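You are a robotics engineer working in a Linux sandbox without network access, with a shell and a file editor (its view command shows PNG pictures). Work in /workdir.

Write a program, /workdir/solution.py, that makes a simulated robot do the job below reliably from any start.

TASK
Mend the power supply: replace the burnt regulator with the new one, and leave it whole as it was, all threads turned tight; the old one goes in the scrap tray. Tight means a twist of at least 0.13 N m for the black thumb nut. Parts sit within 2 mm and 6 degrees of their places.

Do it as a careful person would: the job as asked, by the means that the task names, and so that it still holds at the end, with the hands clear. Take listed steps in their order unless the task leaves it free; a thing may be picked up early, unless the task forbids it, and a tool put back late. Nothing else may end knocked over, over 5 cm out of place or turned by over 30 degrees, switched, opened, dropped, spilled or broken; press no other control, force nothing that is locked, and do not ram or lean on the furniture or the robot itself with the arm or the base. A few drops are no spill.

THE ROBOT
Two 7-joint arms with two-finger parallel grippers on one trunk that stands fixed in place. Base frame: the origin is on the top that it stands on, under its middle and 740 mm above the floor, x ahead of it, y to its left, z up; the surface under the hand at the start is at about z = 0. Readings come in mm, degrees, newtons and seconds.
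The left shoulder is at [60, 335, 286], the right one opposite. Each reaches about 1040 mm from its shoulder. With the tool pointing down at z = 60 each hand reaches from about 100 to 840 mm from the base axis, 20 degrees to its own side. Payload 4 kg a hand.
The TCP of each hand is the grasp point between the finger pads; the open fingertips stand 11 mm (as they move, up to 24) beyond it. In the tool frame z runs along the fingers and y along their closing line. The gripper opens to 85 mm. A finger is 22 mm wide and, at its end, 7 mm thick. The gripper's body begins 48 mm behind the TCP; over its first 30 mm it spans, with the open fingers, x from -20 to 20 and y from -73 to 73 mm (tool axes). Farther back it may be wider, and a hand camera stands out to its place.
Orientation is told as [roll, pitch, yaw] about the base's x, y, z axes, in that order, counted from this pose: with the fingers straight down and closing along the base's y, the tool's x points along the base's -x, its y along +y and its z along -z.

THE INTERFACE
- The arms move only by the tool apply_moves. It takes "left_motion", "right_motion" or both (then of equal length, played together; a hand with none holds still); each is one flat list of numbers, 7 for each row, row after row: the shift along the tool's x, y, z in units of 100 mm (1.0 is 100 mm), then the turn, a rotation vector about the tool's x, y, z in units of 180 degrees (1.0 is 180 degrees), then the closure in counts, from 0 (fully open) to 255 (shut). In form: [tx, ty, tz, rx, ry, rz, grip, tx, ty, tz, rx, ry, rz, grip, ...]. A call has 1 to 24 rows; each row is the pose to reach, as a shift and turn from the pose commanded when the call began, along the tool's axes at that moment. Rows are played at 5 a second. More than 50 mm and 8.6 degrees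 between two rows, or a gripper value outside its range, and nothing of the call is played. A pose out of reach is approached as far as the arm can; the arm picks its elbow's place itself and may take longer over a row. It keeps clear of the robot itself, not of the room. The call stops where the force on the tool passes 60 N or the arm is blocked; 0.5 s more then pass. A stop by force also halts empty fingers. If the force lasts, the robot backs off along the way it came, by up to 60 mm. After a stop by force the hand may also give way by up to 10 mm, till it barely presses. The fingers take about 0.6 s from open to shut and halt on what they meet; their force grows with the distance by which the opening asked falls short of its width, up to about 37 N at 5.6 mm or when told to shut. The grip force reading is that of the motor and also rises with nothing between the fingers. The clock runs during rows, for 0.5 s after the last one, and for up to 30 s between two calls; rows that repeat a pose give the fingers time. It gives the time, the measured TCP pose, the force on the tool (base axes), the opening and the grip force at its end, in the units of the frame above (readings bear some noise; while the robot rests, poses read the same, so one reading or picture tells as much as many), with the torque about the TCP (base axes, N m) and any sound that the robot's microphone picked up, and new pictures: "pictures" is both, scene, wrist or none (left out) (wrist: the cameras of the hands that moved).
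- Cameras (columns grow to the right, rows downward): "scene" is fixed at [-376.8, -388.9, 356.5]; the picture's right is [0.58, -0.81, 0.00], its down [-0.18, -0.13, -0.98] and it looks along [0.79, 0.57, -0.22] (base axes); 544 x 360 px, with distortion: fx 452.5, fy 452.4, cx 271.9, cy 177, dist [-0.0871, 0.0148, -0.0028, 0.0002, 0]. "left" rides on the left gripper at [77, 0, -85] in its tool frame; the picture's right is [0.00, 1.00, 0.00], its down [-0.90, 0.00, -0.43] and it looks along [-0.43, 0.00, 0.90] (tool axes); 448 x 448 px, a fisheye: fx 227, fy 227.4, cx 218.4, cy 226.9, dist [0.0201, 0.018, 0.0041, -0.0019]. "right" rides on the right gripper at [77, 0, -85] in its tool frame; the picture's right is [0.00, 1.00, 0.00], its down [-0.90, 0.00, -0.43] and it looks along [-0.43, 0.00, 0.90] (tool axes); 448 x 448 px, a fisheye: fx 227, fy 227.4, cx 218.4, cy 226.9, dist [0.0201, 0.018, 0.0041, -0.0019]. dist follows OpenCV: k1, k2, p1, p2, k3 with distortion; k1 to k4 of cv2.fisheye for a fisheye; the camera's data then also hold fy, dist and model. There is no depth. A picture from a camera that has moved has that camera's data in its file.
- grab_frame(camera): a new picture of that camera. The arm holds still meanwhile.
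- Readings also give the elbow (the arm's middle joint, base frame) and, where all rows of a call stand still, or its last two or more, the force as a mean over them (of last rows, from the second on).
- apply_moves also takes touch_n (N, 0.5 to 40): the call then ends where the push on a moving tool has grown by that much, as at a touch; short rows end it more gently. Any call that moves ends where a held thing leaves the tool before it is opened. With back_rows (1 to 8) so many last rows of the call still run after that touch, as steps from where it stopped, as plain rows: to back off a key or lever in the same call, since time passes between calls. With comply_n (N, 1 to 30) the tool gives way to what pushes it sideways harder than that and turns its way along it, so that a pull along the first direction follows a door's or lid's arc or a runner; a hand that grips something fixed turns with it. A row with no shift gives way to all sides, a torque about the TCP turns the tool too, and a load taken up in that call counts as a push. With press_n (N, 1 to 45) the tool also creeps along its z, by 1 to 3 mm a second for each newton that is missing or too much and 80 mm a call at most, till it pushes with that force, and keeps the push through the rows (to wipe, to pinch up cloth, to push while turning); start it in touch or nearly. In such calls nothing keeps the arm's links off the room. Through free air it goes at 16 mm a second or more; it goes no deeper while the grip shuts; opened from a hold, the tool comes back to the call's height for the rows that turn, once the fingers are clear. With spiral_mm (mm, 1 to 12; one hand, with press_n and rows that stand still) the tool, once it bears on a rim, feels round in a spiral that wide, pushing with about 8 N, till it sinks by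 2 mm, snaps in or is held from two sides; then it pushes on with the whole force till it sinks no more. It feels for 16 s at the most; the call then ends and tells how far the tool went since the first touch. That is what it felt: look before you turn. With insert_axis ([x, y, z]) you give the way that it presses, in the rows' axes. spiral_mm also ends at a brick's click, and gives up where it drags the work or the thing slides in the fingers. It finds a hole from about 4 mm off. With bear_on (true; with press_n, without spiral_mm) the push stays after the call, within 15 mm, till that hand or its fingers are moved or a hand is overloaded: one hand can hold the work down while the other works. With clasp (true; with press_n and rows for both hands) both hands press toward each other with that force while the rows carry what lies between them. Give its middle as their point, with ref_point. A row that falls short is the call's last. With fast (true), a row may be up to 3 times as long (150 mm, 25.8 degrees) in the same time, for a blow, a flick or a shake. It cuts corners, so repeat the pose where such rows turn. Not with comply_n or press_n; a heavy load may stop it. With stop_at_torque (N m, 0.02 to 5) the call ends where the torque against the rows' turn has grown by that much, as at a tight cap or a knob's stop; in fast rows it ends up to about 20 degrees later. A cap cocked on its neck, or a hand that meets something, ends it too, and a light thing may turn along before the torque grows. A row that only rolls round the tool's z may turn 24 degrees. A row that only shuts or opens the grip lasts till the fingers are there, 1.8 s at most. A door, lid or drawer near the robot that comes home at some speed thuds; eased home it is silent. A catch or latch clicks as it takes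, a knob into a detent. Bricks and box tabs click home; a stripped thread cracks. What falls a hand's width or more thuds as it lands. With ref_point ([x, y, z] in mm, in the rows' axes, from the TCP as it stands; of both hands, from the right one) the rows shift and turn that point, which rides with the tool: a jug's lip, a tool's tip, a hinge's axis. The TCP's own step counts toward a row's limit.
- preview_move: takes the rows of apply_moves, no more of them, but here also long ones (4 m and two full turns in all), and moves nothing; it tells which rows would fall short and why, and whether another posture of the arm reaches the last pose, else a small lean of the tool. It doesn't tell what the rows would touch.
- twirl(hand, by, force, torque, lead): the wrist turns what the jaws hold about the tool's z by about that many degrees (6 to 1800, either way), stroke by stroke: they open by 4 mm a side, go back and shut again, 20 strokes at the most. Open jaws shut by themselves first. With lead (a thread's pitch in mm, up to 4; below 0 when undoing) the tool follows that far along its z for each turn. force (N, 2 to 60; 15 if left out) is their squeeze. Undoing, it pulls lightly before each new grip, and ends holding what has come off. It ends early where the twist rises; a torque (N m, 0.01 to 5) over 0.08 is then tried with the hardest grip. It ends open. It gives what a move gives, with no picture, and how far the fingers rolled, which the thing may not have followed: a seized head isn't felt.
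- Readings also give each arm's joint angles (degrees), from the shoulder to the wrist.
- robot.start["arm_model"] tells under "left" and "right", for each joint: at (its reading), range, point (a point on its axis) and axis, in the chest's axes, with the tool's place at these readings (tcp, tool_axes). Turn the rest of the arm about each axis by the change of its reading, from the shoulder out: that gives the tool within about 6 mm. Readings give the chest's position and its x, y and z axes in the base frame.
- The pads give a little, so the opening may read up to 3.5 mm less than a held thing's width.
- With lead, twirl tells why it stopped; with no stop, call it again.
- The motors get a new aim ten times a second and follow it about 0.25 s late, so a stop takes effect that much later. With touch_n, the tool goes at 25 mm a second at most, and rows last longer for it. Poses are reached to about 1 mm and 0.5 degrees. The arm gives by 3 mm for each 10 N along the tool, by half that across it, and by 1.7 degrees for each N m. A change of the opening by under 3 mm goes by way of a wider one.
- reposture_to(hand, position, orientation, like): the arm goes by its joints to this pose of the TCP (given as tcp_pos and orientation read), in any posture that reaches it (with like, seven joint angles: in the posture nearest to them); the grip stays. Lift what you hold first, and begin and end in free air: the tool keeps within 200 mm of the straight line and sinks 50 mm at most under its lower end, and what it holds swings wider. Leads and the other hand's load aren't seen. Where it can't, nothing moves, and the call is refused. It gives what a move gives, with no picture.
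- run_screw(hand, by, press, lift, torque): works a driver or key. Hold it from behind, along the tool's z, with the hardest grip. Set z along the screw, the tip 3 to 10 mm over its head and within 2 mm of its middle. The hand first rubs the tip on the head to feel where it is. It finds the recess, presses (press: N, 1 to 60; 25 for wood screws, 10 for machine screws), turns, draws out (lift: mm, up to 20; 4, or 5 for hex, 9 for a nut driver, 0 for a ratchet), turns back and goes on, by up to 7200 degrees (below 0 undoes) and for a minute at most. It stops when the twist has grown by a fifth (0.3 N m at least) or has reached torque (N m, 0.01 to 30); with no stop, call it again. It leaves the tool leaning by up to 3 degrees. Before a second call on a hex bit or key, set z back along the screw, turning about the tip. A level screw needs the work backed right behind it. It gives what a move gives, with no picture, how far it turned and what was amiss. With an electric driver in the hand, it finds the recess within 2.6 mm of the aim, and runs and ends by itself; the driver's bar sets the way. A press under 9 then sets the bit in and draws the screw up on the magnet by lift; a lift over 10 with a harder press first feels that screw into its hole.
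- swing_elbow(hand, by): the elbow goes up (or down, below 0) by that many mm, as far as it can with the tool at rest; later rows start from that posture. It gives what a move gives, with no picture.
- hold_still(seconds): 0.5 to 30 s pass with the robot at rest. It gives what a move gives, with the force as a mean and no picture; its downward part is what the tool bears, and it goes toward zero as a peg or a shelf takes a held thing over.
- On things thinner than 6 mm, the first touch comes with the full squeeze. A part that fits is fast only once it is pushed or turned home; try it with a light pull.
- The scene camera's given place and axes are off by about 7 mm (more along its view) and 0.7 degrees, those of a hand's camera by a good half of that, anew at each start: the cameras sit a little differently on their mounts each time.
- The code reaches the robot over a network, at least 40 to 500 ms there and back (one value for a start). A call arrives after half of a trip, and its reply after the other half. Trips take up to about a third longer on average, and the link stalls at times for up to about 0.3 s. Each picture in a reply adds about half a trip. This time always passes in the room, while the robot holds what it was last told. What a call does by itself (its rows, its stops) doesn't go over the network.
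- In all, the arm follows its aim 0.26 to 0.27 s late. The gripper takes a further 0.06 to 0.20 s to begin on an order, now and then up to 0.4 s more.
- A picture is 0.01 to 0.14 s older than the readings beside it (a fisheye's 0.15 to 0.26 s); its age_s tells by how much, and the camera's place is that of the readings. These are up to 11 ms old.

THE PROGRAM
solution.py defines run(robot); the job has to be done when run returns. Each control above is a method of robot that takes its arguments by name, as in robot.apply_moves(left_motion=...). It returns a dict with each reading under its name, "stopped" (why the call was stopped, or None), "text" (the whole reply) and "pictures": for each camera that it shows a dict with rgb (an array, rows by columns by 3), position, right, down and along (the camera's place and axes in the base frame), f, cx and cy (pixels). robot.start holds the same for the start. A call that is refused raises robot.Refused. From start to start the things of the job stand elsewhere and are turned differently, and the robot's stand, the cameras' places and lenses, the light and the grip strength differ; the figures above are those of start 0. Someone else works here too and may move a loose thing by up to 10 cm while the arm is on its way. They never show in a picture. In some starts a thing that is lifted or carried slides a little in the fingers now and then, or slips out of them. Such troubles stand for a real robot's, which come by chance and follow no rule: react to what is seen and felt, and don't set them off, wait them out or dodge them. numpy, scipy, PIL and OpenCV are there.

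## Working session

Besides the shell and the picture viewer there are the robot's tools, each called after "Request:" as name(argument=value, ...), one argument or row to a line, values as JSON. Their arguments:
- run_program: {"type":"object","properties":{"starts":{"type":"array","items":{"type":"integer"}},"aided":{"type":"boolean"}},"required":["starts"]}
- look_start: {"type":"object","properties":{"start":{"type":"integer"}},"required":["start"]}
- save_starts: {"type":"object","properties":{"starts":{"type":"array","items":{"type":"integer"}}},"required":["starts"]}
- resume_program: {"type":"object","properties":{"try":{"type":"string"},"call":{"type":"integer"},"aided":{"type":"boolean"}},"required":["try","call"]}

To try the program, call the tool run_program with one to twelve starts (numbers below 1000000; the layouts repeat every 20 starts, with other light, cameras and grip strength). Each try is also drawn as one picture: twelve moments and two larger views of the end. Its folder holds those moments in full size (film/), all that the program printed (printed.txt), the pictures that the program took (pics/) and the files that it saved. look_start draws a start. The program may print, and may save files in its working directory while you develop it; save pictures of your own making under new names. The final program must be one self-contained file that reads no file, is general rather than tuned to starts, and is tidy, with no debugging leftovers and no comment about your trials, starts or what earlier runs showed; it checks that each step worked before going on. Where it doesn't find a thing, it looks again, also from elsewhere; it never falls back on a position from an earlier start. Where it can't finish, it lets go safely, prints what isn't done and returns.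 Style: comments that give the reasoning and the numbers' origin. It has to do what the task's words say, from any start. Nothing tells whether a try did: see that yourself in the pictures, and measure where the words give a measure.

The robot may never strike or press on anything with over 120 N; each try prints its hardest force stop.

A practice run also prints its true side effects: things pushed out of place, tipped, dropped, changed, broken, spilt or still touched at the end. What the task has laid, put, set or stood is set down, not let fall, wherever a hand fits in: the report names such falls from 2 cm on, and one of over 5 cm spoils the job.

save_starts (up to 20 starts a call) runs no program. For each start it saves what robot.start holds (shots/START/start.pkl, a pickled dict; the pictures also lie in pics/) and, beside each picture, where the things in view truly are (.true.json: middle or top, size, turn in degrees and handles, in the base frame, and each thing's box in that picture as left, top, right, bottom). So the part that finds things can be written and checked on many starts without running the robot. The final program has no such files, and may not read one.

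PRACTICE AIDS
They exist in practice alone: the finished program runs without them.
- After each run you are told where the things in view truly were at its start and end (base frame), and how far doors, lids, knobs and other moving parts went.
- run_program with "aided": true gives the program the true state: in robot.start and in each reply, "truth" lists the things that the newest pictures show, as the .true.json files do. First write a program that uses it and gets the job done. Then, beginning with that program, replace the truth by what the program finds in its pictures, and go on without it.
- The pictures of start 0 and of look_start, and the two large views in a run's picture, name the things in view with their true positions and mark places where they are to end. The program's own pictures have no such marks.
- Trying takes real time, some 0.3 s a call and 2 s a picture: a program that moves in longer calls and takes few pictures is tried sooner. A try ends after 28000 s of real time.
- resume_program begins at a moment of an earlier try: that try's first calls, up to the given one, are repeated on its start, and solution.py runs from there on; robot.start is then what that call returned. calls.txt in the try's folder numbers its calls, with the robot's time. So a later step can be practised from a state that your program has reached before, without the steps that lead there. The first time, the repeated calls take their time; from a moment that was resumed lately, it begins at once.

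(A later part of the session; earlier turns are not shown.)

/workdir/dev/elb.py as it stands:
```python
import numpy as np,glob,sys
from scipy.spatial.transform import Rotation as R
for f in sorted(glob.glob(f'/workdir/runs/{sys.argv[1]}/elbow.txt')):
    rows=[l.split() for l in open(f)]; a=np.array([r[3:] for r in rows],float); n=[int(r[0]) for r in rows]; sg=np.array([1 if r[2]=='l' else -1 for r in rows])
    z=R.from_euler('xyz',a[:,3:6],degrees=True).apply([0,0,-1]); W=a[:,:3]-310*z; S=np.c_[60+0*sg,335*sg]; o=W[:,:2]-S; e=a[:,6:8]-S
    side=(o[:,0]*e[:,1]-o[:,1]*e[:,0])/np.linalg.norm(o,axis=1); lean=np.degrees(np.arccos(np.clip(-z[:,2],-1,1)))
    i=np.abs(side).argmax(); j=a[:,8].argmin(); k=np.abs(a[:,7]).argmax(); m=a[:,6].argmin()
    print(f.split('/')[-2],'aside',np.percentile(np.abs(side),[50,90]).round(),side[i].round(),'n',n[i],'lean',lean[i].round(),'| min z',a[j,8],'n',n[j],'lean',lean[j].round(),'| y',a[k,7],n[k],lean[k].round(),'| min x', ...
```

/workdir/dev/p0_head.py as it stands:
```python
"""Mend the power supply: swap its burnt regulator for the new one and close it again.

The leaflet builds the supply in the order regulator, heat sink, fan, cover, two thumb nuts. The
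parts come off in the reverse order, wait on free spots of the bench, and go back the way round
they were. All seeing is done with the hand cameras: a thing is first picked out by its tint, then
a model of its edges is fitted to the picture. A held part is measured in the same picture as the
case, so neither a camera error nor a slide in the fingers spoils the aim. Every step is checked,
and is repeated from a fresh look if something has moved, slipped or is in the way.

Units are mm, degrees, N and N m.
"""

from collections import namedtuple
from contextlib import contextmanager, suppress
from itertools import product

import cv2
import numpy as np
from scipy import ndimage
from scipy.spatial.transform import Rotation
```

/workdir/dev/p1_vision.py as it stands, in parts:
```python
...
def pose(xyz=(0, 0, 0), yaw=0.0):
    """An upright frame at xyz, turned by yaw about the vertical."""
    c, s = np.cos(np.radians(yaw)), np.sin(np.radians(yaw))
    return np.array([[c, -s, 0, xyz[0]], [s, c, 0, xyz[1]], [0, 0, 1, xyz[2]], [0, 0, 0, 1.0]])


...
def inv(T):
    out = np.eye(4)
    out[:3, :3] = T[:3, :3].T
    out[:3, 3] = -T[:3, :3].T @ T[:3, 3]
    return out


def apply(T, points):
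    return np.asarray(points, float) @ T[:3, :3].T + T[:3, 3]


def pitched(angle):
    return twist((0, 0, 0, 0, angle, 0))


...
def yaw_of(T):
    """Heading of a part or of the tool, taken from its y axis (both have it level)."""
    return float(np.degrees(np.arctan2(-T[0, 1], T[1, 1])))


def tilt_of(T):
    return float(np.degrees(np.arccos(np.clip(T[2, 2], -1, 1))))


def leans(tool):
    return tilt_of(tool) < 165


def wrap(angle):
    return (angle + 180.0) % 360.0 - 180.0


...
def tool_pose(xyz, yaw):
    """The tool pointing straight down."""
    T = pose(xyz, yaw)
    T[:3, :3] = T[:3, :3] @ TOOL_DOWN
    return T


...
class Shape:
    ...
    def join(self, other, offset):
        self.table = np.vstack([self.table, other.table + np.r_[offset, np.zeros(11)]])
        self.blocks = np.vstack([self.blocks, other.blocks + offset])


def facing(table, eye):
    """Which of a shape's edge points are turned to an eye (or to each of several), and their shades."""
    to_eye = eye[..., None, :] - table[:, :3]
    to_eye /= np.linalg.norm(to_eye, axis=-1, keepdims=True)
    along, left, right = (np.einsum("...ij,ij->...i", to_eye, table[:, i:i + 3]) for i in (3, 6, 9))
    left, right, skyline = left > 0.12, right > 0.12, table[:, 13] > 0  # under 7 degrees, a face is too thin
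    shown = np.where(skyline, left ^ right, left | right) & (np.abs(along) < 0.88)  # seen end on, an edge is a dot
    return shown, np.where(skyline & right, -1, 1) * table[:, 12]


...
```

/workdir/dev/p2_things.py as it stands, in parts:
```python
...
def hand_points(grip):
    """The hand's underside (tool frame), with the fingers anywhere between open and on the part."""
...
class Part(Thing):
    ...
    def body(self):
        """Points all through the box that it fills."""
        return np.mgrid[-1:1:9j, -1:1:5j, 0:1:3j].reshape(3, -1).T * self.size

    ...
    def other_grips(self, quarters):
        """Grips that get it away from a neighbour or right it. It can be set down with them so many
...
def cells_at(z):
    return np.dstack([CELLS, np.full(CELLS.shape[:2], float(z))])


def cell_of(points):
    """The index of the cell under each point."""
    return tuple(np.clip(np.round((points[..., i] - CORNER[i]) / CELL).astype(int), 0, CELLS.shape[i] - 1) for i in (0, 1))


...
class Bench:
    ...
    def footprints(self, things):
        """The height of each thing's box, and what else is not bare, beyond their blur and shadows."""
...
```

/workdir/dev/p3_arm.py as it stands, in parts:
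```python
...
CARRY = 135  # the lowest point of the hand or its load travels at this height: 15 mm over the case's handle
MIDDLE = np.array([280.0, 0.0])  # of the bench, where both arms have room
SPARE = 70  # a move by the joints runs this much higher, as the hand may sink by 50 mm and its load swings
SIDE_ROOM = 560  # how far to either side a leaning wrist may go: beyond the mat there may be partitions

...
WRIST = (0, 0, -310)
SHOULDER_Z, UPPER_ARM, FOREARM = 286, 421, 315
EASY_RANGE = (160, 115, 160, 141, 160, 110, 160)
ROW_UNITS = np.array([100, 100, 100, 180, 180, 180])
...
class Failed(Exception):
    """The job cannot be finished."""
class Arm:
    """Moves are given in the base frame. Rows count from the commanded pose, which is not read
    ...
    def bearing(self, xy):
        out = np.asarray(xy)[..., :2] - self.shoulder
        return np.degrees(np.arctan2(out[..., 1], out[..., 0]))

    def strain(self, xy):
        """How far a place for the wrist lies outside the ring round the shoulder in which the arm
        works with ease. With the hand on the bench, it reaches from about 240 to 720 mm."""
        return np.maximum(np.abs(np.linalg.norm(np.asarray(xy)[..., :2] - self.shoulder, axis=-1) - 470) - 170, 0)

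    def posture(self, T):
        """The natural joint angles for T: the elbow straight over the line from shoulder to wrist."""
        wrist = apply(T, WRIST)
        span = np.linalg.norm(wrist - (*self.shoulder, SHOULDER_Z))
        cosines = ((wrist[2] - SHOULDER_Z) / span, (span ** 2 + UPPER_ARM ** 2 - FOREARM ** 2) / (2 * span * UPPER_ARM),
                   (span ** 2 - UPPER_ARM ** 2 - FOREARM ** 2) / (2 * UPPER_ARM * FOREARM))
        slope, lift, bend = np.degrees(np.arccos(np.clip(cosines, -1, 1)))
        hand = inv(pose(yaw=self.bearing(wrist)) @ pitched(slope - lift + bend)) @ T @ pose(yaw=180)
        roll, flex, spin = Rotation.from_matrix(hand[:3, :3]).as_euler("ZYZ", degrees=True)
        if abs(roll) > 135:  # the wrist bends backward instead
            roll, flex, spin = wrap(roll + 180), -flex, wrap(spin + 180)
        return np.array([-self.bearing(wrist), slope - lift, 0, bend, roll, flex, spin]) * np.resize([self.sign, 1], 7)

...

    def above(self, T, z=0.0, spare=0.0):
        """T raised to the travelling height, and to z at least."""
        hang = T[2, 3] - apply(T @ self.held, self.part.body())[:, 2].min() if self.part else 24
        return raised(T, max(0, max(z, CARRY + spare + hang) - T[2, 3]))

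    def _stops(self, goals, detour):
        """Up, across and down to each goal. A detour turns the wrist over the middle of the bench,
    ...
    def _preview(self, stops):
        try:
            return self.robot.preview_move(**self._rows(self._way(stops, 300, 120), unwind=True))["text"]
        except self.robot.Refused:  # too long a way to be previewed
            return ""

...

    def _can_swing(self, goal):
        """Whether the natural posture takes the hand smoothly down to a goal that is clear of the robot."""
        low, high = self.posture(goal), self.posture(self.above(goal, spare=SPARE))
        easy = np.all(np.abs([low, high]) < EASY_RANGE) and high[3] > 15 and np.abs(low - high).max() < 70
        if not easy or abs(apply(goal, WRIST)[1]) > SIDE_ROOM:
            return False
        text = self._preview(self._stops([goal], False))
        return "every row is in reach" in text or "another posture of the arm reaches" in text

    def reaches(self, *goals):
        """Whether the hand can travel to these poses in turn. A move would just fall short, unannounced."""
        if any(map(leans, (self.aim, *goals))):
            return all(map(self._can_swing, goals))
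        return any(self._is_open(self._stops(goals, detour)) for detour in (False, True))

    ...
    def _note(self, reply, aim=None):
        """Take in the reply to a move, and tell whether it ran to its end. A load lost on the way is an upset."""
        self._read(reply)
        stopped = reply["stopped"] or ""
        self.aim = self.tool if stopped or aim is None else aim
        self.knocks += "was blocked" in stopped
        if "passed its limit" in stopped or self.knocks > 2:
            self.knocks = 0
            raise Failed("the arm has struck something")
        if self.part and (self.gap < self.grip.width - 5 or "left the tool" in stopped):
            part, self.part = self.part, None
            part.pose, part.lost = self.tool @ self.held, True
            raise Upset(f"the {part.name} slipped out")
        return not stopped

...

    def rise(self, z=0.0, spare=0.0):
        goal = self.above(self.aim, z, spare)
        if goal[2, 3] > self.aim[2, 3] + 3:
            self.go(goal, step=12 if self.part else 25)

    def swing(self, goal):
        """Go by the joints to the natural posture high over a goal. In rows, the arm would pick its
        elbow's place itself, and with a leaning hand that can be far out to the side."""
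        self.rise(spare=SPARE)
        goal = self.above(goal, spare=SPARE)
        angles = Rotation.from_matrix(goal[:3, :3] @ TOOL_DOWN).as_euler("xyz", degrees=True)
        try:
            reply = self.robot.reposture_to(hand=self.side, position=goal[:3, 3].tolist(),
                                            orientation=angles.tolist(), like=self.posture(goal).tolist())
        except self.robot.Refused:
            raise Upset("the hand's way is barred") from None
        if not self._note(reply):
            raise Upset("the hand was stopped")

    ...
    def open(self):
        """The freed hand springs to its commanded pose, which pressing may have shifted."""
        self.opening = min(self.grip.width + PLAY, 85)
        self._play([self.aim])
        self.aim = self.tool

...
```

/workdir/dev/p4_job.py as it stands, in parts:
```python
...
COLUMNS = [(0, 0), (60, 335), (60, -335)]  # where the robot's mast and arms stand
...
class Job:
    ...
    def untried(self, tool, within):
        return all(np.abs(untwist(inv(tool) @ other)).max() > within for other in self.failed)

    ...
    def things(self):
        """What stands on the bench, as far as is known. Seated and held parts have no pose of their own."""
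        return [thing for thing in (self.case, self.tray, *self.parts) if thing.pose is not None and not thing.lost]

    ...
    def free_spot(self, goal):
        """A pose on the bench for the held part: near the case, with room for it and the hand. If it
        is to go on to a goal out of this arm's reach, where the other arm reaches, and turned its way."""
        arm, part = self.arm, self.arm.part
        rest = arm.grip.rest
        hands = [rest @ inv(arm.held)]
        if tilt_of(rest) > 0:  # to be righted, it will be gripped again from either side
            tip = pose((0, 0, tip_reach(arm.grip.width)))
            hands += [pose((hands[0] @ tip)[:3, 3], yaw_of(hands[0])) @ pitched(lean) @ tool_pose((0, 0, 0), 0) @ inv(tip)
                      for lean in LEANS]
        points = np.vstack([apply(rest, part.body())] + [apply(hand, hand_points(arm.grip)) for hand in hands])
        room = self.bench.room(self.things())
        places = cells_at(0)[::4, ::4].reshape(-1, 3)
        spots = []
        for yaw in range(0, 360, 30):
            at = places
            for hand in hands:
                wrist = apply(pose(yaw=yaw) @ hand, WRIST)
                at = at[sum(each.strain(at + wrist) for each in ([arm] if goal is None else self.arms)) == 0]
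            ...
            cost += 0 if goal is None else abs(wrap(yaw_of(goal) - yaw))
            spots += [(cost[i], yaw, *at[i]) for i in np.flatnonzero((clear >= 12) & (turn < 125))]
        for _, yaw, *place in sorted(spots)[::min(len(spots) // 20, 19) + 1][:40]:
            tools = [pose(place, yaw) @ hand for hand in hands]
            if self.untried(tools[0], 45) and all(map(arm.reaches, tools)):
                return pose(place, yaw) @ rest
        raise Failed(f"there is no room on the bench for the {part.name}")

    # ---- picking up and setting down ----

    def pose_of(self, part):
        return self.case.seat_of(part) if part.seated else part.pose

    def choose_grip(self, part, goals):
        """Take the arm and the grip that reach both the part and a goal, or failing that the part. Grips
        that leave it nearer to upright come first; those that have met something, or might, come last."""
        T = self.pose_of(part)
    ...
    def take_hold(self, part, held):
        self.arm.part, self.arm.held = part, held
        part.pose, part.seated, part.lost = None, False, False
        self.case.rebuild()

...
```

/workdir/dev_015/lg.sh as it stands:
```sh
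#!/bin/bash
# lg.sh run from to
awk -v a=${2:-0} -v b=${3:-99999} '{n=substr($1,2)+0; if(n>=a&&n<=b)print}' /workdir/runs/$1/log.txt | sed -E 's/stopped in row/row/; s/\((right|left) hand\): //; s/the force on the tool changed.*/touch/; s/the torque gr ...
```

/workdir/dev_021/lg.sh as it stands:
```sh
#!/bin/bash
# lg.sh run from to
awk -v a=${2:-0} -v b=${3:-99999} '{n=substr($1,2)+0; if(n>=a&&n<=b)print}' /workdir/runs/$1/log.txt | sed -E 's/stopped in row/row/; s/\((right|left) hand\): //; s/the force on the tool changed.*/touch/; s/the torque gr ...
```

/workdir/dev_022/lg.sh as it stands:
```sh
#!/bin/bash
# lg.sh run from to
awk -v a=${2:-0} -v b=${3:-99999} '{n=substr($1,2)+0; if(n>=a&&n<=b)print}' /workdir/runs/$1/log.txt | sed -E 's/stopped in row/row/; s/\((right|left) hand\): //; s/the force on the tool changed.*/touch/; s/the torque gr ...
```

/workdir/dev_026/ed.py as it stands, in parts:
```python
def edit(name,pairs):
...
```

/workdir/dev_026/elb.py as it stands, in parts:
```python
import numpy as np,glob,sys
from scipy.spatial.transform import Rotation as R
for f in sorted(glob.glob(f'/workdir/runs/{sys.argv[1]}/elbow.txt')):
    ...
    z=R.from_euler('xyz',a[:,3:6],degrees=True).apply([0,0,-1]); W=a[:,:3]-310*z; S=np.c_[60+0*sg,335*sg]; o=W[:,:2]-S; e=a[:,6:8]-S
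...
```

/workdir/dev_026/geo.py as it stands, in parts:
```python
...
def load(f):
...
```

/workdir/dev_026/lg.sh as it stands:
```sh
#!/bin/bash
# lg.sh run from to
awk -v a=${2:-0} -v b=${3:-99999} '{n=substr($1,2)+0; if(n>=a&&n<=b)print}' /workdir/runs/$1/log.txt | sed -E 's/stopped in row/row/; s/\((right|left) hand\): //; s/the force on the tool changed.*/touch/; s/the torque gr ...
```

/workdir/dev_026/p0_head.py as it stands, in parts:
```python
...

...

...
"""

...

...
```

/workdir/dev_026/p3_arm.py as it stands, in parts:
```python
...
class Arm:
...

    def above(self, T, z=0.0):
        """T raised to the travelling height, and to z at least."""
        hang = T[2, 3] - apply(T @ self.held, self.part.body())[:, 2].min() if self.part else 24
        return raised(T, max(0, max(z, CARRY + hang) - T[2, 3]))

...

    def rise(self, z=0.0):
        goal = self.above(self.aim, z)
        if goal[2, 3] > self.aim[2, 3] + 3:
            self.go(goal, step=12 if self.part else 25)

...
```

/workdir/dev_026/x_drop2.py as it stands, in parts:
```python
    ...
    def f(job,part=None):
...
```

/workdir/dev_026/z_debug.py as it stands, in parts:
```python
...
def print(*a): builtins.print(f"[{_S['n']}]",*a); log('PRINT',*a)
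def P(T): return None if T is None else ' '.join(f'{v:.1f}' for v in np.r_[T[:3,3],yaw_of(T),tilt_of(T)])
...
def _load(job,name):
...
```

```bash
cd /workdir/dev; echo == 122; ./lg.sh 027_start122 415 730 | grep -E "DROPPED|hunt|note|grip|hold|PRINT|REPOSTURE|free_spot|REFUSED|parked|move" | head -30; echo == 133; ./lg.sh 027_start133 430 640 | grep -E "DROPPED|hunt|note|grip|hold|PRINT|REPOSTURE|free_spot|REFUSED|parked|preview" | head -50; python3 elb.py '027_*'
```

```text
== 122
[415 691]   REPOSTURE [147.2, -18.6, 553.8] [75.2, 50.3, -0.7, 50.2, -8.9, 50.8, 18.5] None
[422 703] DROPPED fan rows 36 216.8 451.6 17.2 0.0 0.1
[422 703] PRINT Trying again: the fan slipped out.
[424 708]   REPOSTURE [147.8, -22.6, 558.4] [75.2, 49.1, -0.8, 45.0, 0.6, 85.7, 11.6] None
[427 717]  parked right
[469 764]  hunt fan 4 0.35 n106 [-77.2 592.6  22.9] t50 TRUE [299.0, -559.0, 310.0] t30 y47.0
[478 812]   REPOSTURE [142.8, 228.8, 684.1] [54.0, 18.3, 0.8, 99.5, -0.3, 62.1, 121.0] None
[492 826]  hunt fan 4 0.54 n294 [ 583.7 -146.7   25. ] t90 TRUE [299.0, -559.0, 310.0] t30 y47.0
[513 879]  hunt fan 4 0.45 n373 [573.  323.9  27.9] t131 TRUE [299.0, -559.0, 310.0] t30 y47.0
[542 935]  hunt fan 4 0.66 n121 [ 584.3 -118.1   25. ] t90 TRUE [299.0, -559.0, 309.0] t31 y47.0
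[544 935] PRINT Trying again: the hand's way is barred.
[552 981]   REPOSTURE [1.1, 290.8, 701.0] [-38.1, -9.9, 0.7, 130.9, 0.2, 59.0, 121.2] None
[566 996]  hunt fan 4 0.36 n139 [-73.9 588.8  27.5] t47 TRUE [299.0, -559.0, 309.0] t31 y47.0
[575 1042]   REPOSTURE [141.9, 231.4, 684.0] [52.8, 18.0, -1.5, 100.0, 0.6, 61.9, 120.0] None
[589 1057]  hunt fan 4 0.60 n182 [583.  102.4  28.6] t82 TRUE [299.0, -558.0, 309.0] t31 y47.0
[610 1108]  hunt fan 4 0.59 n396 [568.6 379.7  22.6] t120 TRUE [299.0, -558.0, 309.0] t31 y47.0
[631 1160]  hunt fan 4 0.49 n394 [563.6 280.4  32.4] t103 TRUE [299.0, -558.0, 309.0] t31 y47.0
[652 1212]  hunt fan 4 0.46 n235 [587.  252.1  27.8] t71 TRUE [299.0, -558.0, 309.0] t32 y47.0
[681 1266]  hunt fan 4 0.54 n175 [ 582.2 -126.    25. ] t90 TRUE [299.0, -558.0, 309.0] t32 y47.0
[690 1311]   REPOSTURE [85.9, 260.8, 700.3] [73.5, 10.0, -1.3, 110.9, 0.6, 59.3, 119.8] None
[704 1326]  hunt fan 4 0.56 n151 [408.4 -60.2  39.9] t51 TRUE [299.0, -558.0, 309.0] t32 y47.0
[725 1377]  hunt fan 4 0.46 n371 [614.6 -19.5  27. ] t98 TRUE [299.0, -558.0, 309.0] t32 y47.0
[725 1377] PRINT Stopped: the fan is nowhere to be seen. Not done: fit the fan; fit the cover; screw the first nut tight; screw the second nut tight.
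== 133
[437 800] DROPPED cover rows 28 224.5 206.4 135.1 94.5 0.3
[437 800] PRINT Trying again: the cover slipped out.
[457 824]  hunt cover 4 0.78 n642 [ 24.3 160.1  38. ] t90 TRUE [40.0, 164.0, 38.0] t90 y-71.0
[478 883]  hunt cover 4 0.79 n506 [ 24.5 159.6  38. ] t90 TRUE [40.0, 164.0, 38.0] t90 y-71.0
[478 883]  note cover askew 58.6 171.1 38.0 78.8 90.0
[479 883]  grip cover right w12 plain False rest 0 tool -16.0 145.9 58.6 18.7 150.0 z-of-x -0.50 z-of-y 0.00
[481 920]   REPOSTURE [70.2, -122.4, 651.6] [89.1, 29.8, -1.8, 81.2, 1.1, 69.0, 119.2] None
[482 920] REFUSED reposture_to it found no way there; nothing moved
[482 920] PRINT Trying again: the hand's way is barred.
[503 950]  hunt cover 4 0.77 n507 [ 24.6 159.3  38. ] t90 TRUE [40.0, 164.0, 38.0] t90 y-71.0
[503 950]  note cover askew 58.7 170.9 38.0 -88.5 90.0
[504 950]  grip cover right w12 plain False rest 0 tool -20.1 144.2 66.4 18.7 150.0 z-of-x -0.50 z-of-y 0.00
[506 982] REFUSED reposture_to it found no way there; nothing moved
[506 982] PRINT Trying again: the hand's way is barred.
[527 1013]  hunt cover 4 0.75 n504 [ 24.7 159.5  38. ] t90 TRUE [40.0, 164.0, 38.0] t90 y-71.0
[527 1013]  note cover askew 58.8 171.1 38.0 0.0 90.0
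[528 1013]   preview right (row 4: the arm would meet the robot's body; short by 27.0 mm and 71.0 degrees AP
[528 1013]  grip cover right w12 plain False rest 0 tool -18.9 144.8 50.1 -161.3 120.0 z-of-x 0.87 z-of-y -0.00
[530 1045] REFUSED reposture_to it found no way there; nothing moved
[530 1045] PRINT Trying again: the hand's way is barred.
[551 1075]  hunt cover 4 0.76 n507 [ 24.6 159.4  38. ] t90 TRUE [40.0, 164.0, 38.0] t90 y-71.0
[551 1075]  note cover askew 58.7 171.0 38.0 -68.9 90.0
[552 1075]   preview right (row 4: the arm would meet the robot's body; short by 28.0 mm and 71.0 degrees AP
[552 1075]  grip cover right w12 plain False rest 0 tool -23.1 143.3 60.6 -161.3 120.0 z-of-x 0.87 z-of-y -0.00
[554 1106] REFUSED reposture_to it found no way there; nothing moved
[554 1106] PRINT Trying again: the hand's way is barred.
[575 1136]  hunt cover 4 0.72 n506 [ 24.6 159.5  38. ] t90 TRUE [40.0, 164.0, 38.0] t90 y-71.0
[575 1136]  note cover askew 58.7 171.0 38.0 46.1 90.0
[576 1136]  grip cover right w12 plain False rest 90 tool -9.0 148.1 64.3 -161.3 180.0 z-of-x 0.00 z-of-y 0.00
[584 1185] PRINT Trying again: the fingers missed.
[605 1210]  hunt cover 4 0.78 n401 [ 40.8 164.9  38. ] t90 TRUE [40.0, 164.0, 38.0] t90 y-71.0
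[605 1210]  note cover askew 6.7 153.4 38.0 -162.0 90.0
[606 1210]   preview right (row 2: the arm would meet the other arm; short by 1.0 mm and 7.0 degrees AP
[606 1210]  grip cover right w12 plain False rest 0 tool 81.2 178.6 58.6 -161.3 150.0 z-of-x -0.50 z-of-y 0.00
[608 1251]   REPOSTURE [146.9, -58.7, 595.7] [73.3, 42.7, 0.2, 65.4, -24.0, 90.6, -50.6] None
[615 1262]  hold cover right 82.1 178.4 58.7 -161.7 149.8 turn -69 held [-58.3   0.   57.9] gap 12.0 F [0.2, 0.1, -0.6]
[617 1266]  free_spot 456.0 308.0 0.0 180.0 0.0
[619 1270] REFUSED reposture_to it found no way there; nothing moved
[619 1270] PRINT Trying again: the hand's way is barred.
[620 1270]  free_spot 456.0 440.0 0.0 180.0 0.0
[621 1270] REFUSED reposture_to it found no way there; nothing moved
[621 1270] PRINT Trying again: the hand's way is barred.
[622 1270]  free_spot 444.0 -52.0 0.0 60.0 0.0
[623 1279]   REPOSTURE [125.3, -129.8, 649.5] [72.7, 29.8, 0.8, 102.0, 59.2, 78.1, -131.8] None
[631 1296] PRINT Trying again: the cover needs another look.
[633 1302]   REPOSTURE [118.1, -180.7, 675.6] [70.9, 22.7, -2.1, 92.8, 1.2, 64.5, -69.8] None
027_start122 aside [109. 155.] 289.0 n 685 lean 0.0 | min z 448.8 n 656 lean 0.0 | y 611.4 547 0.0 | min x -59.3 | repost 7
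027_start124 aside [106. 178.] -195.0 n 150 lean 0.0 | min z 445.0 n 388 lean 60.0 | y -367.2 419 30.0 | min x 3.5 | repost 5
027_start128 aside [126. 253.] -286.0 n 124 lean 0.0 | min z 441.9 n 123 lean 0.0 | y 490.7 92 0.0 | min x 36.5 | repost 1
027_start129 aside [ 85. 225.] 246.0 n 166 lean 1.0 | min z 495.2 n 260 lean 0.0 | y 351.1 383 0.0 | min x -29.7 | repost 3
027_start132 aside [ 56. 245.] -275.0 n 128 lean 0.0 | min z 519.5 n 365 lean 0.0 | y -370.2 191 0.0 | min x -114.8 | repost 6
027_start133 aside [119. 190.] -209.0 n 868 lean 0.0 | min z 465.4 n 98 lean 0.0 | y -349.6 346 0.0 | min x -69.9 | repost 5
027_start134 aside [ 89. 240.] -270.0 n 131 lean 0.0 | min z 515.5 n 667 lean 0.0 | y -390.1 196 0.0 | min x -29.9 | repost 2
027_start135 aside [187. 252.] 269.0 n 181 lean 1.0 | min z 504.2 n 295 lean 0.0 | y 563.1 79 0.0 | min x 40.0 | repost 0
027_start136 aside [104. 182.] 195.0 n 671 lean 0.0 | min z 463.8 n 514 lean 0.0 | y 343.2 2 0.0 | min x 23.7 | repost 2
027_start137 aside [ 65. 186.] -235.0 n 132 lean 0.0 | min z 478.2 n 229 lean 0.0 | y 370.0 417 0.0 | min x -35.6 | repost 6
027_start138 aside [ 96. 244.] 261.0 n 551 lean 1.0 | min z 537.6 n 267 lean 0.0 | y 405.0 68 0.0 | min x -83.6 | repost 1
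027_start139 aside [ 87. 165.] -185.0 n 128 lean 0.0 | min z 449.3 n 61 lean 0.0 | y 334.6 2 0.0 | min x -9.5 | repost 0
```

```bash
cd /workdir/dev; grep -h "left the tool" ../runs/0{14,16,18,20,22,26,27}_*/log.txt | sed -E 's/.*gap ([0-9.]+).*(stopped.*)/\1 \2/' | cut -c1-100 | head -20; ls ../runs/027_start124/*.pkl; cat > t18.py <<'E'
import numpy as np,glob,types,pickle,sys,os
os.chdir('/tmp')
src=''.join(open(f'/workdir/dev/{n}').read() for n in ('p0_head.py','p1_vision.py','p2_things.py','p3_arm.py','p4_job.py','z_debug.py')); exec(src)
st=pickle.load(open(sorted(glob.glob('/workdir/shots/*/start.pkl'))[0],'rb'))
class Rob:
    start=st
    class Refused(Exception): pass
    def preview_move(s,**k): return {'text':'every row is in reach'}
def case(run,step,name,side,T,want):
    job=Job(Rob()); _load(job,glob.glob(f'/workdir/runs/{run}/state_*_{step}.pkl')[0])
    part=next(p for p in job.parts if p.name==name); arm=job.arm=next(a for a in job.arms if a.side==side)
    grips=[g for q in (0,1,-1,2) for gs in part.other_grips(q) for g in gs]
    g=min(grips,key=lambda g:np.linalg.norm(inv(g.pose)[:3,3]-T)+abs(tilt_of(g.rest)-want[0])+abs(tilt_of(g.rest@g.pose)-want[1])+abs(g.width-want[2]))
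    arm.grip=g; job.take_hold(part,inv(g.pose)); print(run,arm.held[:3,3].round(1),tilt_of(g.rest),tilt_of(g.rest@g.pose))
    seen=[]; f=Arm._can_swing
    def spy(s,goal):
        r=f(s,goal); seen.append((r,P(goal),s.posture(goal).round(0),s.posture(s.above(goal,spare=SPARE)).round(0))); return r
    Arm._can_swing=spy
    try: print(' ->',P(job.free_spot(None)))
    except Failed as e: print(' ->',e)
    Arm._can_swing=f
    print(len(seen)); [print('  ',*s) for s in seen[:6]]
case('027_start124',7,'new regulator','right',(-8.2,0,26.5),(0,120,36))
case('027_start128',8,'heat sink','left',(-7.7,0,3),(180,180,50))
case('027_start129',11,'first nut','left',(7.6,0,16),(90,180,22))
case('027_start132',9,'fan','left',(-7.8,0,15.8),(90,120,50))
case('027_start137',10,'cover','left',(-53,0,23.2),(90,120,76))
E
python3 t18.py
```

```text
0.2 stopped in row 5 (right hand): the held thing left the tool; the commanded  heard: thud
0.2 stopped in row 12 (right hand): the held thing left the tool; the commanded
0.2 stopped in row 6 (right hand): the held thing left the tool; the commanded 
0.2 stopped in row 8 (right hand): the held thing left the tool; the commanded 
0.0 stopped in row 10 (right hand): the held thing left the tool; the commanded
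0.0 stopped in row 7 (right hand): the held thing left the tool; the commanded 
0.0 stopped in row 9 (right hand): the held thing left the tool; the commanded 
0.0 stopped in row 8 (right hand): the held thing left the tool; the commanded  heard: thud
0.0 stopped in row 22 (left hand): the held thing left the tool; the commanded  heard: thud
0.1 stopped in row 9 (right hand): the held thing left the tool; the commanded 
0.0 stopped in row 13 (right hand): the held thing left the tool; the commanded
0.0 stopped in row 3 (right hand): the held thing left the tool; the commanded 
0.2 stopped in row 7 (right hand): the held thing left the tool; the commanded  stops so far: 2
0.0 stopped in row 12 (left hand): the held thing left the tool; the commanded 
0.0 stopped in row 9 (left hand): the held thing left the tool; the commanded p
0.0 stopped in row 7 (left hand): the held thing left the tool; the commanded p
0.0 stopped in row 18 (right hand): the held thing left the tool; the commanded heard: thud
0.1 stopped in row 12 (left hand): the held thing left the tool; the commanded 
../runs/027_start124/looks.pkl
../runs/027_start124/state_0_0.pkl
../runs/027_start124/state_120_2.pkl
../runs/027_start124/state_208_3.pkl
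../runs/027_start124/state_237_4.pkl
../runs/027_start124/state_23_1.pkl
../runs/027_start124/state_261_5.pkl
../runs/027_start124/state_284_6.pkl
../runs/027_start124/state_309_7.pkl
[309] 027_start124 [-9.1  0.  25.4] 0.0 120.00000000000001
[309]  -> there is no room on the bench for the new regulator
[309] 22
[309]    False 243.3 424.9 20.5 -120.0 120.0 [ 85.  66.  -0.  86. -38. -36.  19.] [  85.   44.   -0.   87.  112.   23. -126.]
[309]    False 324.0 -262.6 20.5 90.0 120.0 [  52.   62.   -0.  107.   35.   69. -173.] [  52.   35.   -0.  108.   32.   91. -158.]
[309]    False 312.0 -286.6 20.5 90.0 120.0 [  52.   61.   -0.  112.   36.   65. -176.] [  52.   33.   -0.  113.   33.   88. -159.]
[309]    False 312.0 -250.6 20.5 90.0 120.0 [  54.   62.   -0.  107.   33.   69. -173.] [  54.   35.   -0.  107.   30.   92. -159.]
[309]    False 312.0 -310.6 20.5 90.0 120.0 [  49.   61.   -0.  116.   40.   63. -178.] [  49.   31.   -0.  116.   34.   86. -159.]
[309]    False 300.0 -274.6 20.5 90.0 120.0 [  54.   61.   -0.  112.   34.   66. -176.] [  54.   33.   -0.  113.   31.   89. -160.]
[403] 027_start128 [-7.   0.   2.8] 180.0 180.0
[403]  -> there is no room on the bench for the heat sink
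[403] 0
[470] 027_start129 [ 8. -0. 16.] 90.0 180.0
[470]  -> there is no room on the bench for the first nut
[470] 32
[470]    True 336.0 200.0 28.5 90.0 150.0 [ 46.  43.   0. 116.  28.  47.  19.] [ 46.  19.   0. 105.  21.  79.  35.]
[470]    False 336.0 232.8 19.7 90.0 120.0 [ -31.   62.    0.  127.  -64.   56. -171.] [-31.  26.   0. 128. -50.  75. 158.]
[470]    True 348.0 212.0 28.5 90.0 150.0 [ 44.  43.   0. 116.  30.  47.  20.] [ 44.  19.   0. 105.  22.  78.  37.]
[470]    False 348.0 244.8 19.7 90.0 120.0 [ -32.   61.    0.  124.  -61.   57. -174.] [-32.  28.   0. 125. -49.  76. 156.]
[470]    True 360.0 224.0 28.5 90.0 150.0 [ 42.  43.   0. 116.  31.  46.  22.] [ 42.  20.   0. 105.  23.  78.  39.]
[470]    False 360.0 256.8 19.7 90.0 120.0 [ -32.   61.    0.  121.  -59.   59. -178.] [-32.  29.   0. 122. -48.  78. 155.]
[468] 027_start132 [-8.   0.  15.8] 90.0 119.99999999999999
[468]  -> there is no room on the bench for the fan
[468] 18
[468]    False 336.0 205.2 39.9 90.0 120.0 [ -27.   59.    0.  131.  -69.   56. -170.] [-27.  22.   0. 129. -53.  75. 154.]
[468]    False 348.0 181.2 39.9 90.0 120.0 [ -22.   58.    0.  130.  -73.   57. -170.] [-22.  22.   0. 129. -57.  73. 152.]
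[468]    False 320.6 238.9 39.9 60.0 120.0 [-19.  59.   0. 111. -38.  68. 173.] [-19.  31.   0. 110. -35.  91. 156.]
[468]    False 336.0 229.2 39.9 90.0 120.0 [ -31.   58.    0.  129.  -63.   57. -173.] [-31.  23.   0. 127. -50.  77. 154.]
[468]    False 348.0 169.2 39.9 90.0 120.0 [ -20.   59.    0.  131.  -76.   57. -169.] [-20.  22.   0. 130. -59.  72. 152.]
[468]    False 272.6 190.9 39.9 60.0 120.0 [-14.  58.   0. 122. -46.  60. 180.] [-14.  26.   0. 121. -38.  85. 157.]
[526] 027_start137 [-52.8   0.   22.6] 90.0 119.99999999999999
[526]  -> 296.5 -148.0 66.0 180.0 90.0
[526] 21
[526]    False 324.0 323.3 123.0 -90.0 120.0 [  47.   45.    0.  119.   39.   72. -169.] [  47.   20.    0.  110.   37.  100. -147.]
[526]    False 324.0 311.3 123.0 -90.0 120.0 [  48.   46.    0.  117.   37.   73. -168.] [  48.   21.    0.  108.   36.  101. -148.]
[526]    False 372.0 4.7 123.0 90.0 120.0 [ 11.  43.   0. 131. -98.  59. 174.] [ 11.  12.   0. 121. -74.  62. 126.]
[526]    False 336.0 347.3 123.0 -90.0 120.0 [  43.   45.    0.  121.   42.   70. -169.] [  43.   19.    0.  111.   40.   98. -145.]
[526]    False 337.7 302.1 123.0 -120.0 120.0 [  62.   43.    0.  134.   57.   61. -178.] [  62.   10.    0.  124.   48.   89. -142.]
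[526]    False 312.0 347.3 123.0 -90.0 120.0 [  45.   44.    0.  124.   41.   69. -171.] [  45.   17.    0.  114.   38.   98. -148.]
```

```bash
cd /workdir/dev; cat > e26.py <<'E'
from ed import edit
edit('p3_arm.py',[
('''SPARE = 70  # a move by the joints runs this much higher, as the hand may sink by 50 mm and its load swings
''','''HIGH = 270  # the TCP's height for a move by the joints, on which it may sink by 50 mm and its load swings
'''),
(('    def posture(self, T):','    def facing('),'''    def posture(self, T, shifts=0.0):
        """The natural joint angles for T, or for T shifted to many places: the elbow straight over
        the line from the shoulder to the wrist."""
        wrist = apply(T, WRIST) + shifts
        span = np.linalg.norm(wrist - (*self.shoulder, SHOULDER_Z), axis=-1)
        cosines = ((wrist[..., 2] - SHOULDER_Z) / span, (span ** 2 + UPPER_ARM ** 2 - FOREARM ** 2) / (2 * span * UPPER_ARM),
                   (span ** 2 - UPPER_ARM ** 2 - FOREARM ** 2) / (2 * UPPER_ARM * FOREARM))
        slope, lift, bend = np.degrees(np.arccos(np.clip(cosines, -1, 1)))
        forearm = Rotation.from_euler("ZY", np.stack([self.bearing(wrist), slope - lift + bend], -1), degrees=True)
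        hand = forearm.inv() * Rotation.from_matrix((T @ pose(yaw=180))[:3, :3])
        roll, flex, spin = hand.as_euler("ZYZ", degrees=True).T
        back = np.abs(roll) > 135  # the wrist then bends backward instead
        angles = -self.bearing(wrist), slope - lift, 0 * span, bend, roll + 180 * back, np.where(back, -flex, flex), spin + 180 * back
        return wrap(np.stack(angles, -1)) * np.resize([self.sign, 1], 7)

    def at_ease(self, T, shifts=0.0):
        """Whether the natural posture takes the hand smoothly down to T from high above."""
        low, high = self.posture(T, shifts), self.posture(self.above(T, HIGH), shifts)
        within = (np.maximum(np.abs(low), np.abs(high)) < EASY_RANGE) & (np.abs(high - low) < 70)
        return within.all(-1) & (high[..., 3] > 15) & (np.abs((apply(T, WRIST) + shifts)[..., 1]) < SIDE_ROOM)

'''),
('''    def above(self, T, z=0.0, spare=0.0):''','''    def above(self, T, z=0.0):'''),
('''max(z, CARRY + spare + hang)''','''max(z, CARRY + hang)'''),
(('    def _can_swing(self, goal):','    def reaches('),'''    def _can_swing(self, goal):
        """Only a preview knows whether the goal is clear of the robot itself."""
        text = self._preview(self._stops([goal], False)) if self.at_ease(goal) else ""
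        return "every row is in reach" in text or "another posture of the arm reaches" in text

'''),
('''    def rise(self, z=0.0, spare=0.0):
        goal = self.above(self.aim, z, spare)''','''    def rise(self, z=0.0):
        goal = self.above(self.aim, z)'''),
('''        self.rise(spare=SPARE)
        goal = self.above(goal, spare=SPARE)
''','''        self.rise(HIGH)
        goal = self.above(goal, HIGH)
'''),
('''(self.gap < self.grip.width - 5 or "left the tool" in stopped)''','''self.gap < self.grip.width - 5'''),
("EASY_RANGE = (160, 115, 160, 141, 160, 110, 160)","EASY_RANGE = (165, 120, 165, 142, 165, 112, 165)"),
])
edit('p4_job.py',[
(('''        points = np.vstack([apply(rest, part.body())]''','''    # ---- picking up'''),'''        for wanted in (hands, hands[:1]):
            spots = self.spots(wanted, goal)
            for _, yaw, *place in spots[::min(len(spots) // 20, 19) + 1][:40]:
                tools = [pose(place, yaw) @ hand for hand in wanted]
                if self.untried(tools[0], 45) and all(map(arm.reaches, tools)):
                    return pose(place, yaw) @ rest
        raise Failed(f"there is no room on the bench for the {part.name}")

    def spots(self, hands, goal):
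        """(cost, yaw, x, y, z) of all the ways to shift the held part and these hands onto the bench, best first."""
        arm, room, spots = self.arm, self.bench.room(self.things()), []
        points = np.vstack([apply(arm.grip.rest, arm.part.body())] + [apply(hand, hand_points(arm.grip)) for hand in hands])
        for yaw in range(0, 360, 30):
            at = cells_at(0)[::4, ::4].reshape(-1, 3)
            at = at[room(at) > 0]
            tools = [pose(yaw=yaw) @ hand for hand in hands]
            easy = np.all([arm.at_ease(tool, at) for tool in tools], 0)
            turn = np.abs(arm.posture(tools[0], at)[:, 6])
            if not leans(tools[0]):
                easy &= (turn < 125) & (sum(each.strain(at) for each in ([arm] if goal is None else self.arms)) == 0)
            at, turn = at[easy], turn[easy]
            clear = room(at[:, None] + apply(pose(yaw=yaw), points)).min(1)
            cost = np.linalg.norm(at - self.case.pose[:3, 3], axis=1) + 5 * np.maximum(45 - clear, 0) + 0.3 * turn
            cost += 2 * sum(np.maximum(200 - np.linalg.norm(at[:, :2] - xy, axis=1), 0) for xy in COLUMNS)
            cost += 0 if goal is None else abs(wrap(yaw_of(goal) - yaw))
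            spots += [(cost[i], yaw, *at[i]) for i in np.flatnonzero(clear >= 12)]
        return sorted(spots)

'''),
])
E
python3 e26.py; python3 t17.py; cat > t18.py <<'E'
import numpy as np,glob,types,pickle,sys,os
os.chdir('/tmp')
src=''.join(open(f'/workdir/dev/{n}').read() for n in ('p0_head.py','p1_vision.py','p2_things.py','p3_arm.py','p4_job.py','z_debug.py')); exec(src)
st=pickle.load(open(sorted(glob.glob('/workdir/shots/*/start.pkl'))[0],'rb'))
class Rob:
    start=st
    class Refused(Exception): pass
    def preview_move(s,**k): return {'text':'every row is in reach'}
ims=[]
def case(run,step,name,side,T,want):
    job=Job(Rob()); _load(job,glob.glob(f'/workdir/runs/{run}/state_*_{step}.pkl')[0])
    part=next(p for p in job.parts if p.name==name); arm=job.arm=next(a for a in job.arms if a.side==side)
    grips=[g for q in (0,1,-1,2) for gs in part.other_grips(q) for g in gs]
    g=min(grips,key=lambda g:np.linalg.norm(inv(g.pose)[:3,3]-T)+abs(tilt_of(g.rest)-want[0])+abs(tilt_of(g.rest@g.pose)-want[1])+abs(g.width-want[2]))
    arm.grip=g; job.take_hold(part,inv(g.pose)); print(run,arm.held[:3,3].round(1),tilt_of(g.rest),tilt_of(g.rest@g.pose))
    f=Job.spots; h,u=job.bench.footprints(job.things()); im=np.dstack([np.where(u,60,255-h*1.2)]*3).astype(np.uint8)
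    def spy(s,hands,goal):
        t=time.time(); r=f(s,hands,goal); print('   hands',len(hands),'spots',len(r),f'{time.time()-t:.1f}s')
        for x in r: im[cell_of(np.array(x[2:]))]=(0,0,255) if len(hands)>1 else (255,0,0)
        return r
    Job.spots=spy
    try: print(' ->',P(job.free_spot(None)))
    except Failed as e: print(' ->',e)
    Job.spots=f; ims.append(im[::-1,::-1])
if __name__=='__main__':
    case('027_start124',7,'new regulator','right',(-8.2,0,26.5),(0,120,36))
    case('027_start128',8,'heat sink','left',(-7.7,0,3),(180,180,50))
    case('027_start129',11,'first nut','left',(7.6,0,16),(90,180,22))
    case('027_start132',9,'fan','left',(-7.8,0,15.8),(90,120,50))
    case('027_start137',10,'cover','left',(-53,0,23.2),(90,120,76))
    case('027_start133',10,'cover','right',(-58,0,58),(0,120,12))
    cv2.imwrite('/workdir/pics/a.png',np.vstack([np.hstack(ims[i:i+3]) for i in (0,3)]))
E
python3 t18.py
```

```text
left 174 [6.34 0.01] [ -24.   19.    0.   80.    0.   81. -156.] [4.6, 21.9, 43.7, 81.0, -15.0, 83.0, -141.1]
right 164 [6.39 0.01] [ 45.  19.  -0.  87.  -0.  74. 135.] [41.9, 19.2, -3.0, 87.0, 1.0, 73.8, 135.0]
[309] 027_start124 [-9.1  0.  25.4] 0.0 120.00000000000001
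[309]    hands 1 spots 20 1.8s
[309]  -> 420.0 512.0 0.0 -150.0 0.0
[403] 027_start128 [-7.   0.   2.8] 180.0 180.0
[403]    hands 3 spots 0 1.4s
[403]    hands 1 spots 4613 1.5s
[403]  -> 384.0 -40.0 28.0 90.0 180.0
[470] 027_start129 [ 8. -0. 16.] 90.0 180.0
[470]    hands 3 spots 0 1.1s
[470]    hands 1 spots 3526 0.9s
[470]  -> 324.0 -204.0 15.7 90.0 90.0
[468] 027_start132 [-8.   0.  15.8] 90.0 119.99999999999999
[468]    hands 3 spots 0 1.2s
[468]    hands 1 spots 765 0.7s
[468]  -> 232.5 -220.0 25.0 180.0 90.0
[526] 027_start137 [-52.8   0.   22.6] 90.0 119.99999999999999
[526]    hands 3 spots 55 1.3s
[526]  -> 360.0 304.5 66.0 -90.0 90.0
[415] 027_start133 [-57.9   0.   57.2] 0.0 120.00000000000001
[415]    hands 1 spots 1445 0.7s
[415]  -> 456.0 308.0 0.0 180.0 0.0
```

View /workdir/pics/a.png

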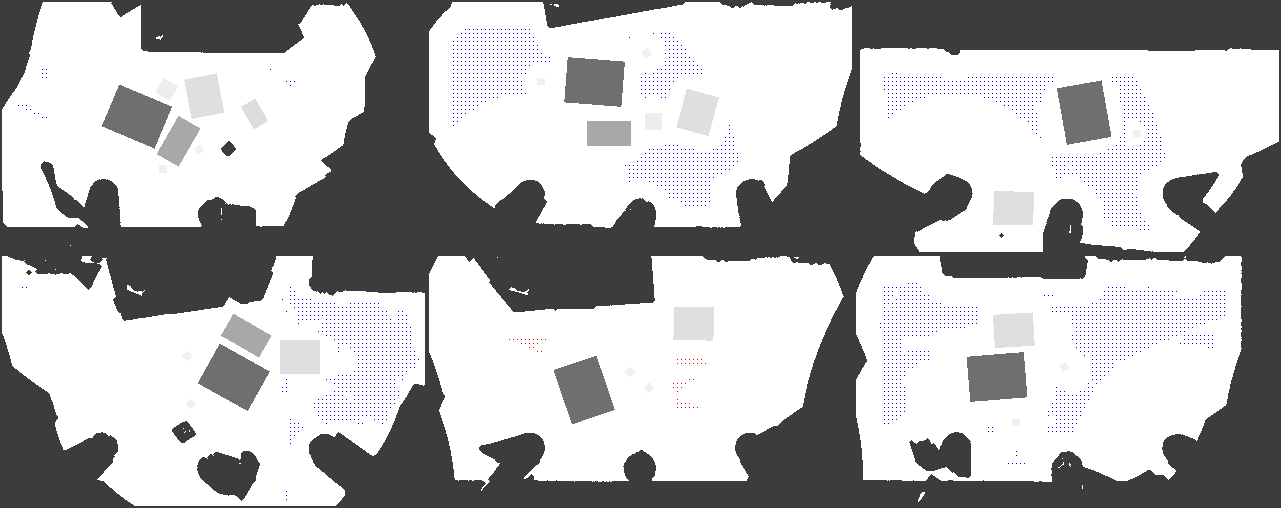

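```bash
cd /workdir/dev; cat > t19.py <<'E'
import numpy as np,glob,types,pickle
src=''.join(open(f'/workdir/dev/{n}').read() for n in ('p0_head.py','p1_vision.py','p2_things.py','p3_arm.py','p4_job.py')); exec(src)
st=pickle.load(open(sorted(glob.glob('/workdir/shots/*/start.pkl'))[0],'rb')); a=Arm(types.SimpleNamespace(start=st),'right')
for lean in (60,30,-30):
    print('lean',lean)
    for turn in range(0,181,15):
        row=''
        for d in range(200,800,40):
            T=pose((60+d*.707,-335+d*.707,20),45+180+turn)@pitched(lean)@tool_pose((0,0,0),0)
            lo,hi=a.posture(T),a.posture(a.above(T,HIGH)); bad=np.maximum(abs(lo),abs(hi))>=EASY_RANGE
            row+=('  ok ' if a.at_ease(T) else f'  j{bad.argmax()+1} ' if bad.any() else ' far ' if hi[3]<=15 else ' jmp ')
        print(f'{turn:4}',row, T[2,0].round(2))
    print('    ',''.join(f'{d:4} ' for d in range(200,800,40)))
E
python3 t19.py
```

```text
lean 60
   0   j4   j2   j2   j2   j4   j4   j4   j4   ok   ok   ok   ok   ok   ok   ok  0.87
  15   j4   j4   j4   j4   j4   j4   j4   j4  jmp  jmp  jmp  jmp  jmp  jmp  jmp  0.87
  30   j4   j4   j4   j4   j4   j4  jmp  jmp   j7   j7   j7   j7   ok   ok   ok  0.87
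  45   j4   j4   j4   j4  jmp  jmp   j7   j7   j7   j7   ok   ok   ok   ok   ok  0.87
  60  jmp  jmp  jmp  jmp   j7   j7   j7   j7   ok   ok   ok   ok   ok   ok   ok  0.87
  75   j7   j7   j7   j7   j7   j7   j7   ok   ok   ok   ok   ok   ok   ok  far  0.87
  90   j7   j7   j7   j7   j7   ok   ok   ok   ok   ok   ok   ok   j6   j6  far  0.87
 105   j7   j7   j7   j7   ok   ok   ok   ok   ok   j6   j6   j6   j6   j6   j6  0.87
 120   j7   j7   j7   j7   ok   ok   j6   j6   j6   j6   j6   j6   j6   j6   j6  0.87
 135   j7   j7   j7   j6   j6   j6   j6   j6   j6   j6   j6   j6   j6   j6   j6  0.87
 150   j7   j7   j6   j6   j6   j6   j6   j6   j6   j6   j6   j6   j6   j6   j6  0.87
 165   j7   j7   j6   j6   j6   j6   j6   j6   j6   j6   j6   j6   j6   j6   j6  0.87
 180   j7   j6   j6   j6   j6   j6   j6   j6   j6   j6   j6   j6   j6   j6   j6  0.87
      200  240  280  320  360  400  440  480  520  560  600  640  680  720  760 
lean 30
   0   j4   j4   j4   j4   j4   j4   ok   ok   ok   ok   ok   ok   ok   ok   ok  0.5
  15   j4   j4   j4   j4   j4   j4   ok   ok   ok  jmp  jmp   ok   ok   ok   ok  0.5
  30   j4   j4   j4   j4   j4   j7   j7  jmp  jmp   ok   ok   ok   ok   ok   ok  0.5
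  45   j4   j4   j4   j4   j7   j7  jmp   ok   ok   ok   ok   ok   ok   ok   ok  0.5
  60   j4   j4   j4   j7   j7   ok   ok   ok   ok   ok   ok   ok   ok   ok  far  0.5
  75   j4   j4   j7   j7   ok   ok   ok   ok   ok   ok   ok   ok   ok  far  far  0.5
  90   j4   j7   j7   ok   ok   ok   ok   ok   ok   ok   ok   ok   j6   j6  far  0.5
 105   j7   j7   ok   ok   ok   ok   ok   ok   ok   ok   ok   j6   j6   j6   j6  0.5
 120   j7   j7   ok   ok   ok   ok   ok   ok   ok   ok   j6   j6   j6   j6   j6  0.5
 135   j7   j7   j7   ok   ok   ok   ok   ok   ok   j6   j6   j6   j6   j6   j6  0.5
 150   j7   j7   j7   j7   j7   j7   ok   ok   j6   j6   j6   j6   j6   j6   j6  0.5
 165   j7   j7   j7   j7   j7   j7   j7   j6   j6   j6   j6   j6   j6   j6   j6  0.5
 180   j7   j7   j7   j7   j7   j7   j7   j6   j6   j6   j6   j6   j6   j6   j6  0.5
      200  240  280  320  360  400  440  480  520  560  600  640  680  720  760 
lean -30
   0   ok   ok   ok   ok   ok   ok   ok   j6   j6   j6   j6   j6   j6   j6   j6  -0.5
  15   ok   ok   ok   ok   ok   ok   ok   j6   j6   j6   j6   j6   j6   j6   j6  -0.5
  30   ok   ok   ok   ok   ok   ok   ok   ok   j6   j6   j6   j6   j6   j6   j6  -0.5
  45   ok   ok   ok   ok   ok   ok   ok   ok   ok   j6   j6   j6   j6   j6   j6  -0.5
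  60   ok   ok   ok   ok   ok   ok   ok   ok   ok   ok   j6   j6   j6   j6   j6  -0.5
  75   ok   ok   ok   ok   ok   ok   ok   ok   ok   ok   ok   j6   j6   j6   j6  -0.5
  90   j4   ok   ok   ok   ok   ok   ok   ok   ok   ok   ok   ok   j6   j6  far  -0.5
 105   j4   j4   ok   ok   ok   ok   ok   ok   ok   ok   ok   ok   ok  far  far  -0.5
 120   j4   j4   j4  jmp   ok   ok   ok   ok   ok   ok   ok   ok   ok   ok  far  -0.5
 135   j4   j4   j4   j4  jmp  jmp  jmp   ok   ok   ok   ok   ok   ok   ok   ok  -0.5
 150   j4   j4   j4   j4   j4  jmp  jmp  jmp  jmp   ok   ok   ok   ok   ok   ok  -0.5
 165   j4   j4   j4   j4   j4   j4   j7   j7  jmp  jmp  jmp   ok   ok   ok   ok  -0.5
 180   j4   j4   j4   j4   j4   j4   j7   j7   j7   j7   j7   j7   j7   j7   j7  -0.5
      200  240  280  320  360  400  440  480  520  560  600  640  680  720  760 
```

```bash
cd /workdir/dev; cat > t20.py <<'E'
exec(open('t18.py').read().split("if __name__")[0])
def spots(self,hands,goal):
    arm, room = self.arm, self.bench.room(self.things())
    hp=hand_points(arm.grip); out=[]
    for yaw in range(0,360,30):
        at = cells_at(0)[::4, ::4].reshape(-1, 3); at = at[room(at) > 0]
        tool=pose(yaw=yaw)@hands[0]; at=at[arm.at_ease(tool,at)]
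        r=room(at[:,None]+apply(tool,hp))
        print(yaw,len(at),[int((r[:,hp[:,2]>z].min(1)>=12).sum()) for z in (-60,-100,-160,-250,-400)])
    print(apply(hands[0],hp)[:,2].reshape(-1,30).min(1).round())
    return []
Job.spots=spots
case('027_start124',7,'new regulator','right',(-8.2,0,26.5),(0,120,36))
E
python3 t20.py
```

```text
[309] 027_start124 [-9.1  0.  25.4] 0.0 120.00000000000001
[309] 0 383 [50, 50, 0, 0, 0]
[309] 30 44 [6, 6, 0, 0, 0]
[309] 60 108 [72, 72, 9, 0, 0]
[309] 90 316 [52, 52, 4, 4, 4]
[309] 120 278 [2, 2, 2, 1, 1]
[309] 150 362 [1, 1, 0, 0, 0]
[309] 180 904 [127, 127, 5, 2, 0]
[309] 210 1068 [384, 384, 174, 43, 6]
[309] 240 952 [241, 241, 140, 38, 11]
[309] 270 1140 [357, 357, 175, 32, 0]
[309] 300 1239 [274, 274, 76, 6, 0]
[309] 330 653 [104, 104, 1, 0, 0]
[309] [ -0.   7.  16.  27. 107.  34.  56.  79. 101. 124. 146.]
[309]    hands 1 spots 0 0.6s
[309] 0 383 [50, 50, 0, 0, 0]
[309] 30 44 [6, 6, 0, 0, 0]
[309] 60 108 [72, 72, 9, 0, 0]
[309] 90 316 [52, 52, 4, 4, 4]
[309] 120 278 [2, 2, 2, 1, 1]
[309] 150 362 [1, 1, 0, 0, 0]
[309] 180 904 [127, 127, 5, 2, 0]
[309] 210 1068 [384, 384, 174, 43, 6]
[309] 240 952 [241, 241, 140, 38, 11]
[309] 270 1140 [357, 357, 175, 32, 0]
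[309] 300 1239 [274, 274, 76, 6, 0]
[309] 330 653 [104, 104, 1, 0, 0]
[309] [ -0.   7.  16.  27. 107.  34.  56.  79. 101. 124. 146.]
[309]    hands 1 spots 0 0.6s
[309]  -> there is no room on the bench for the new regulator
```

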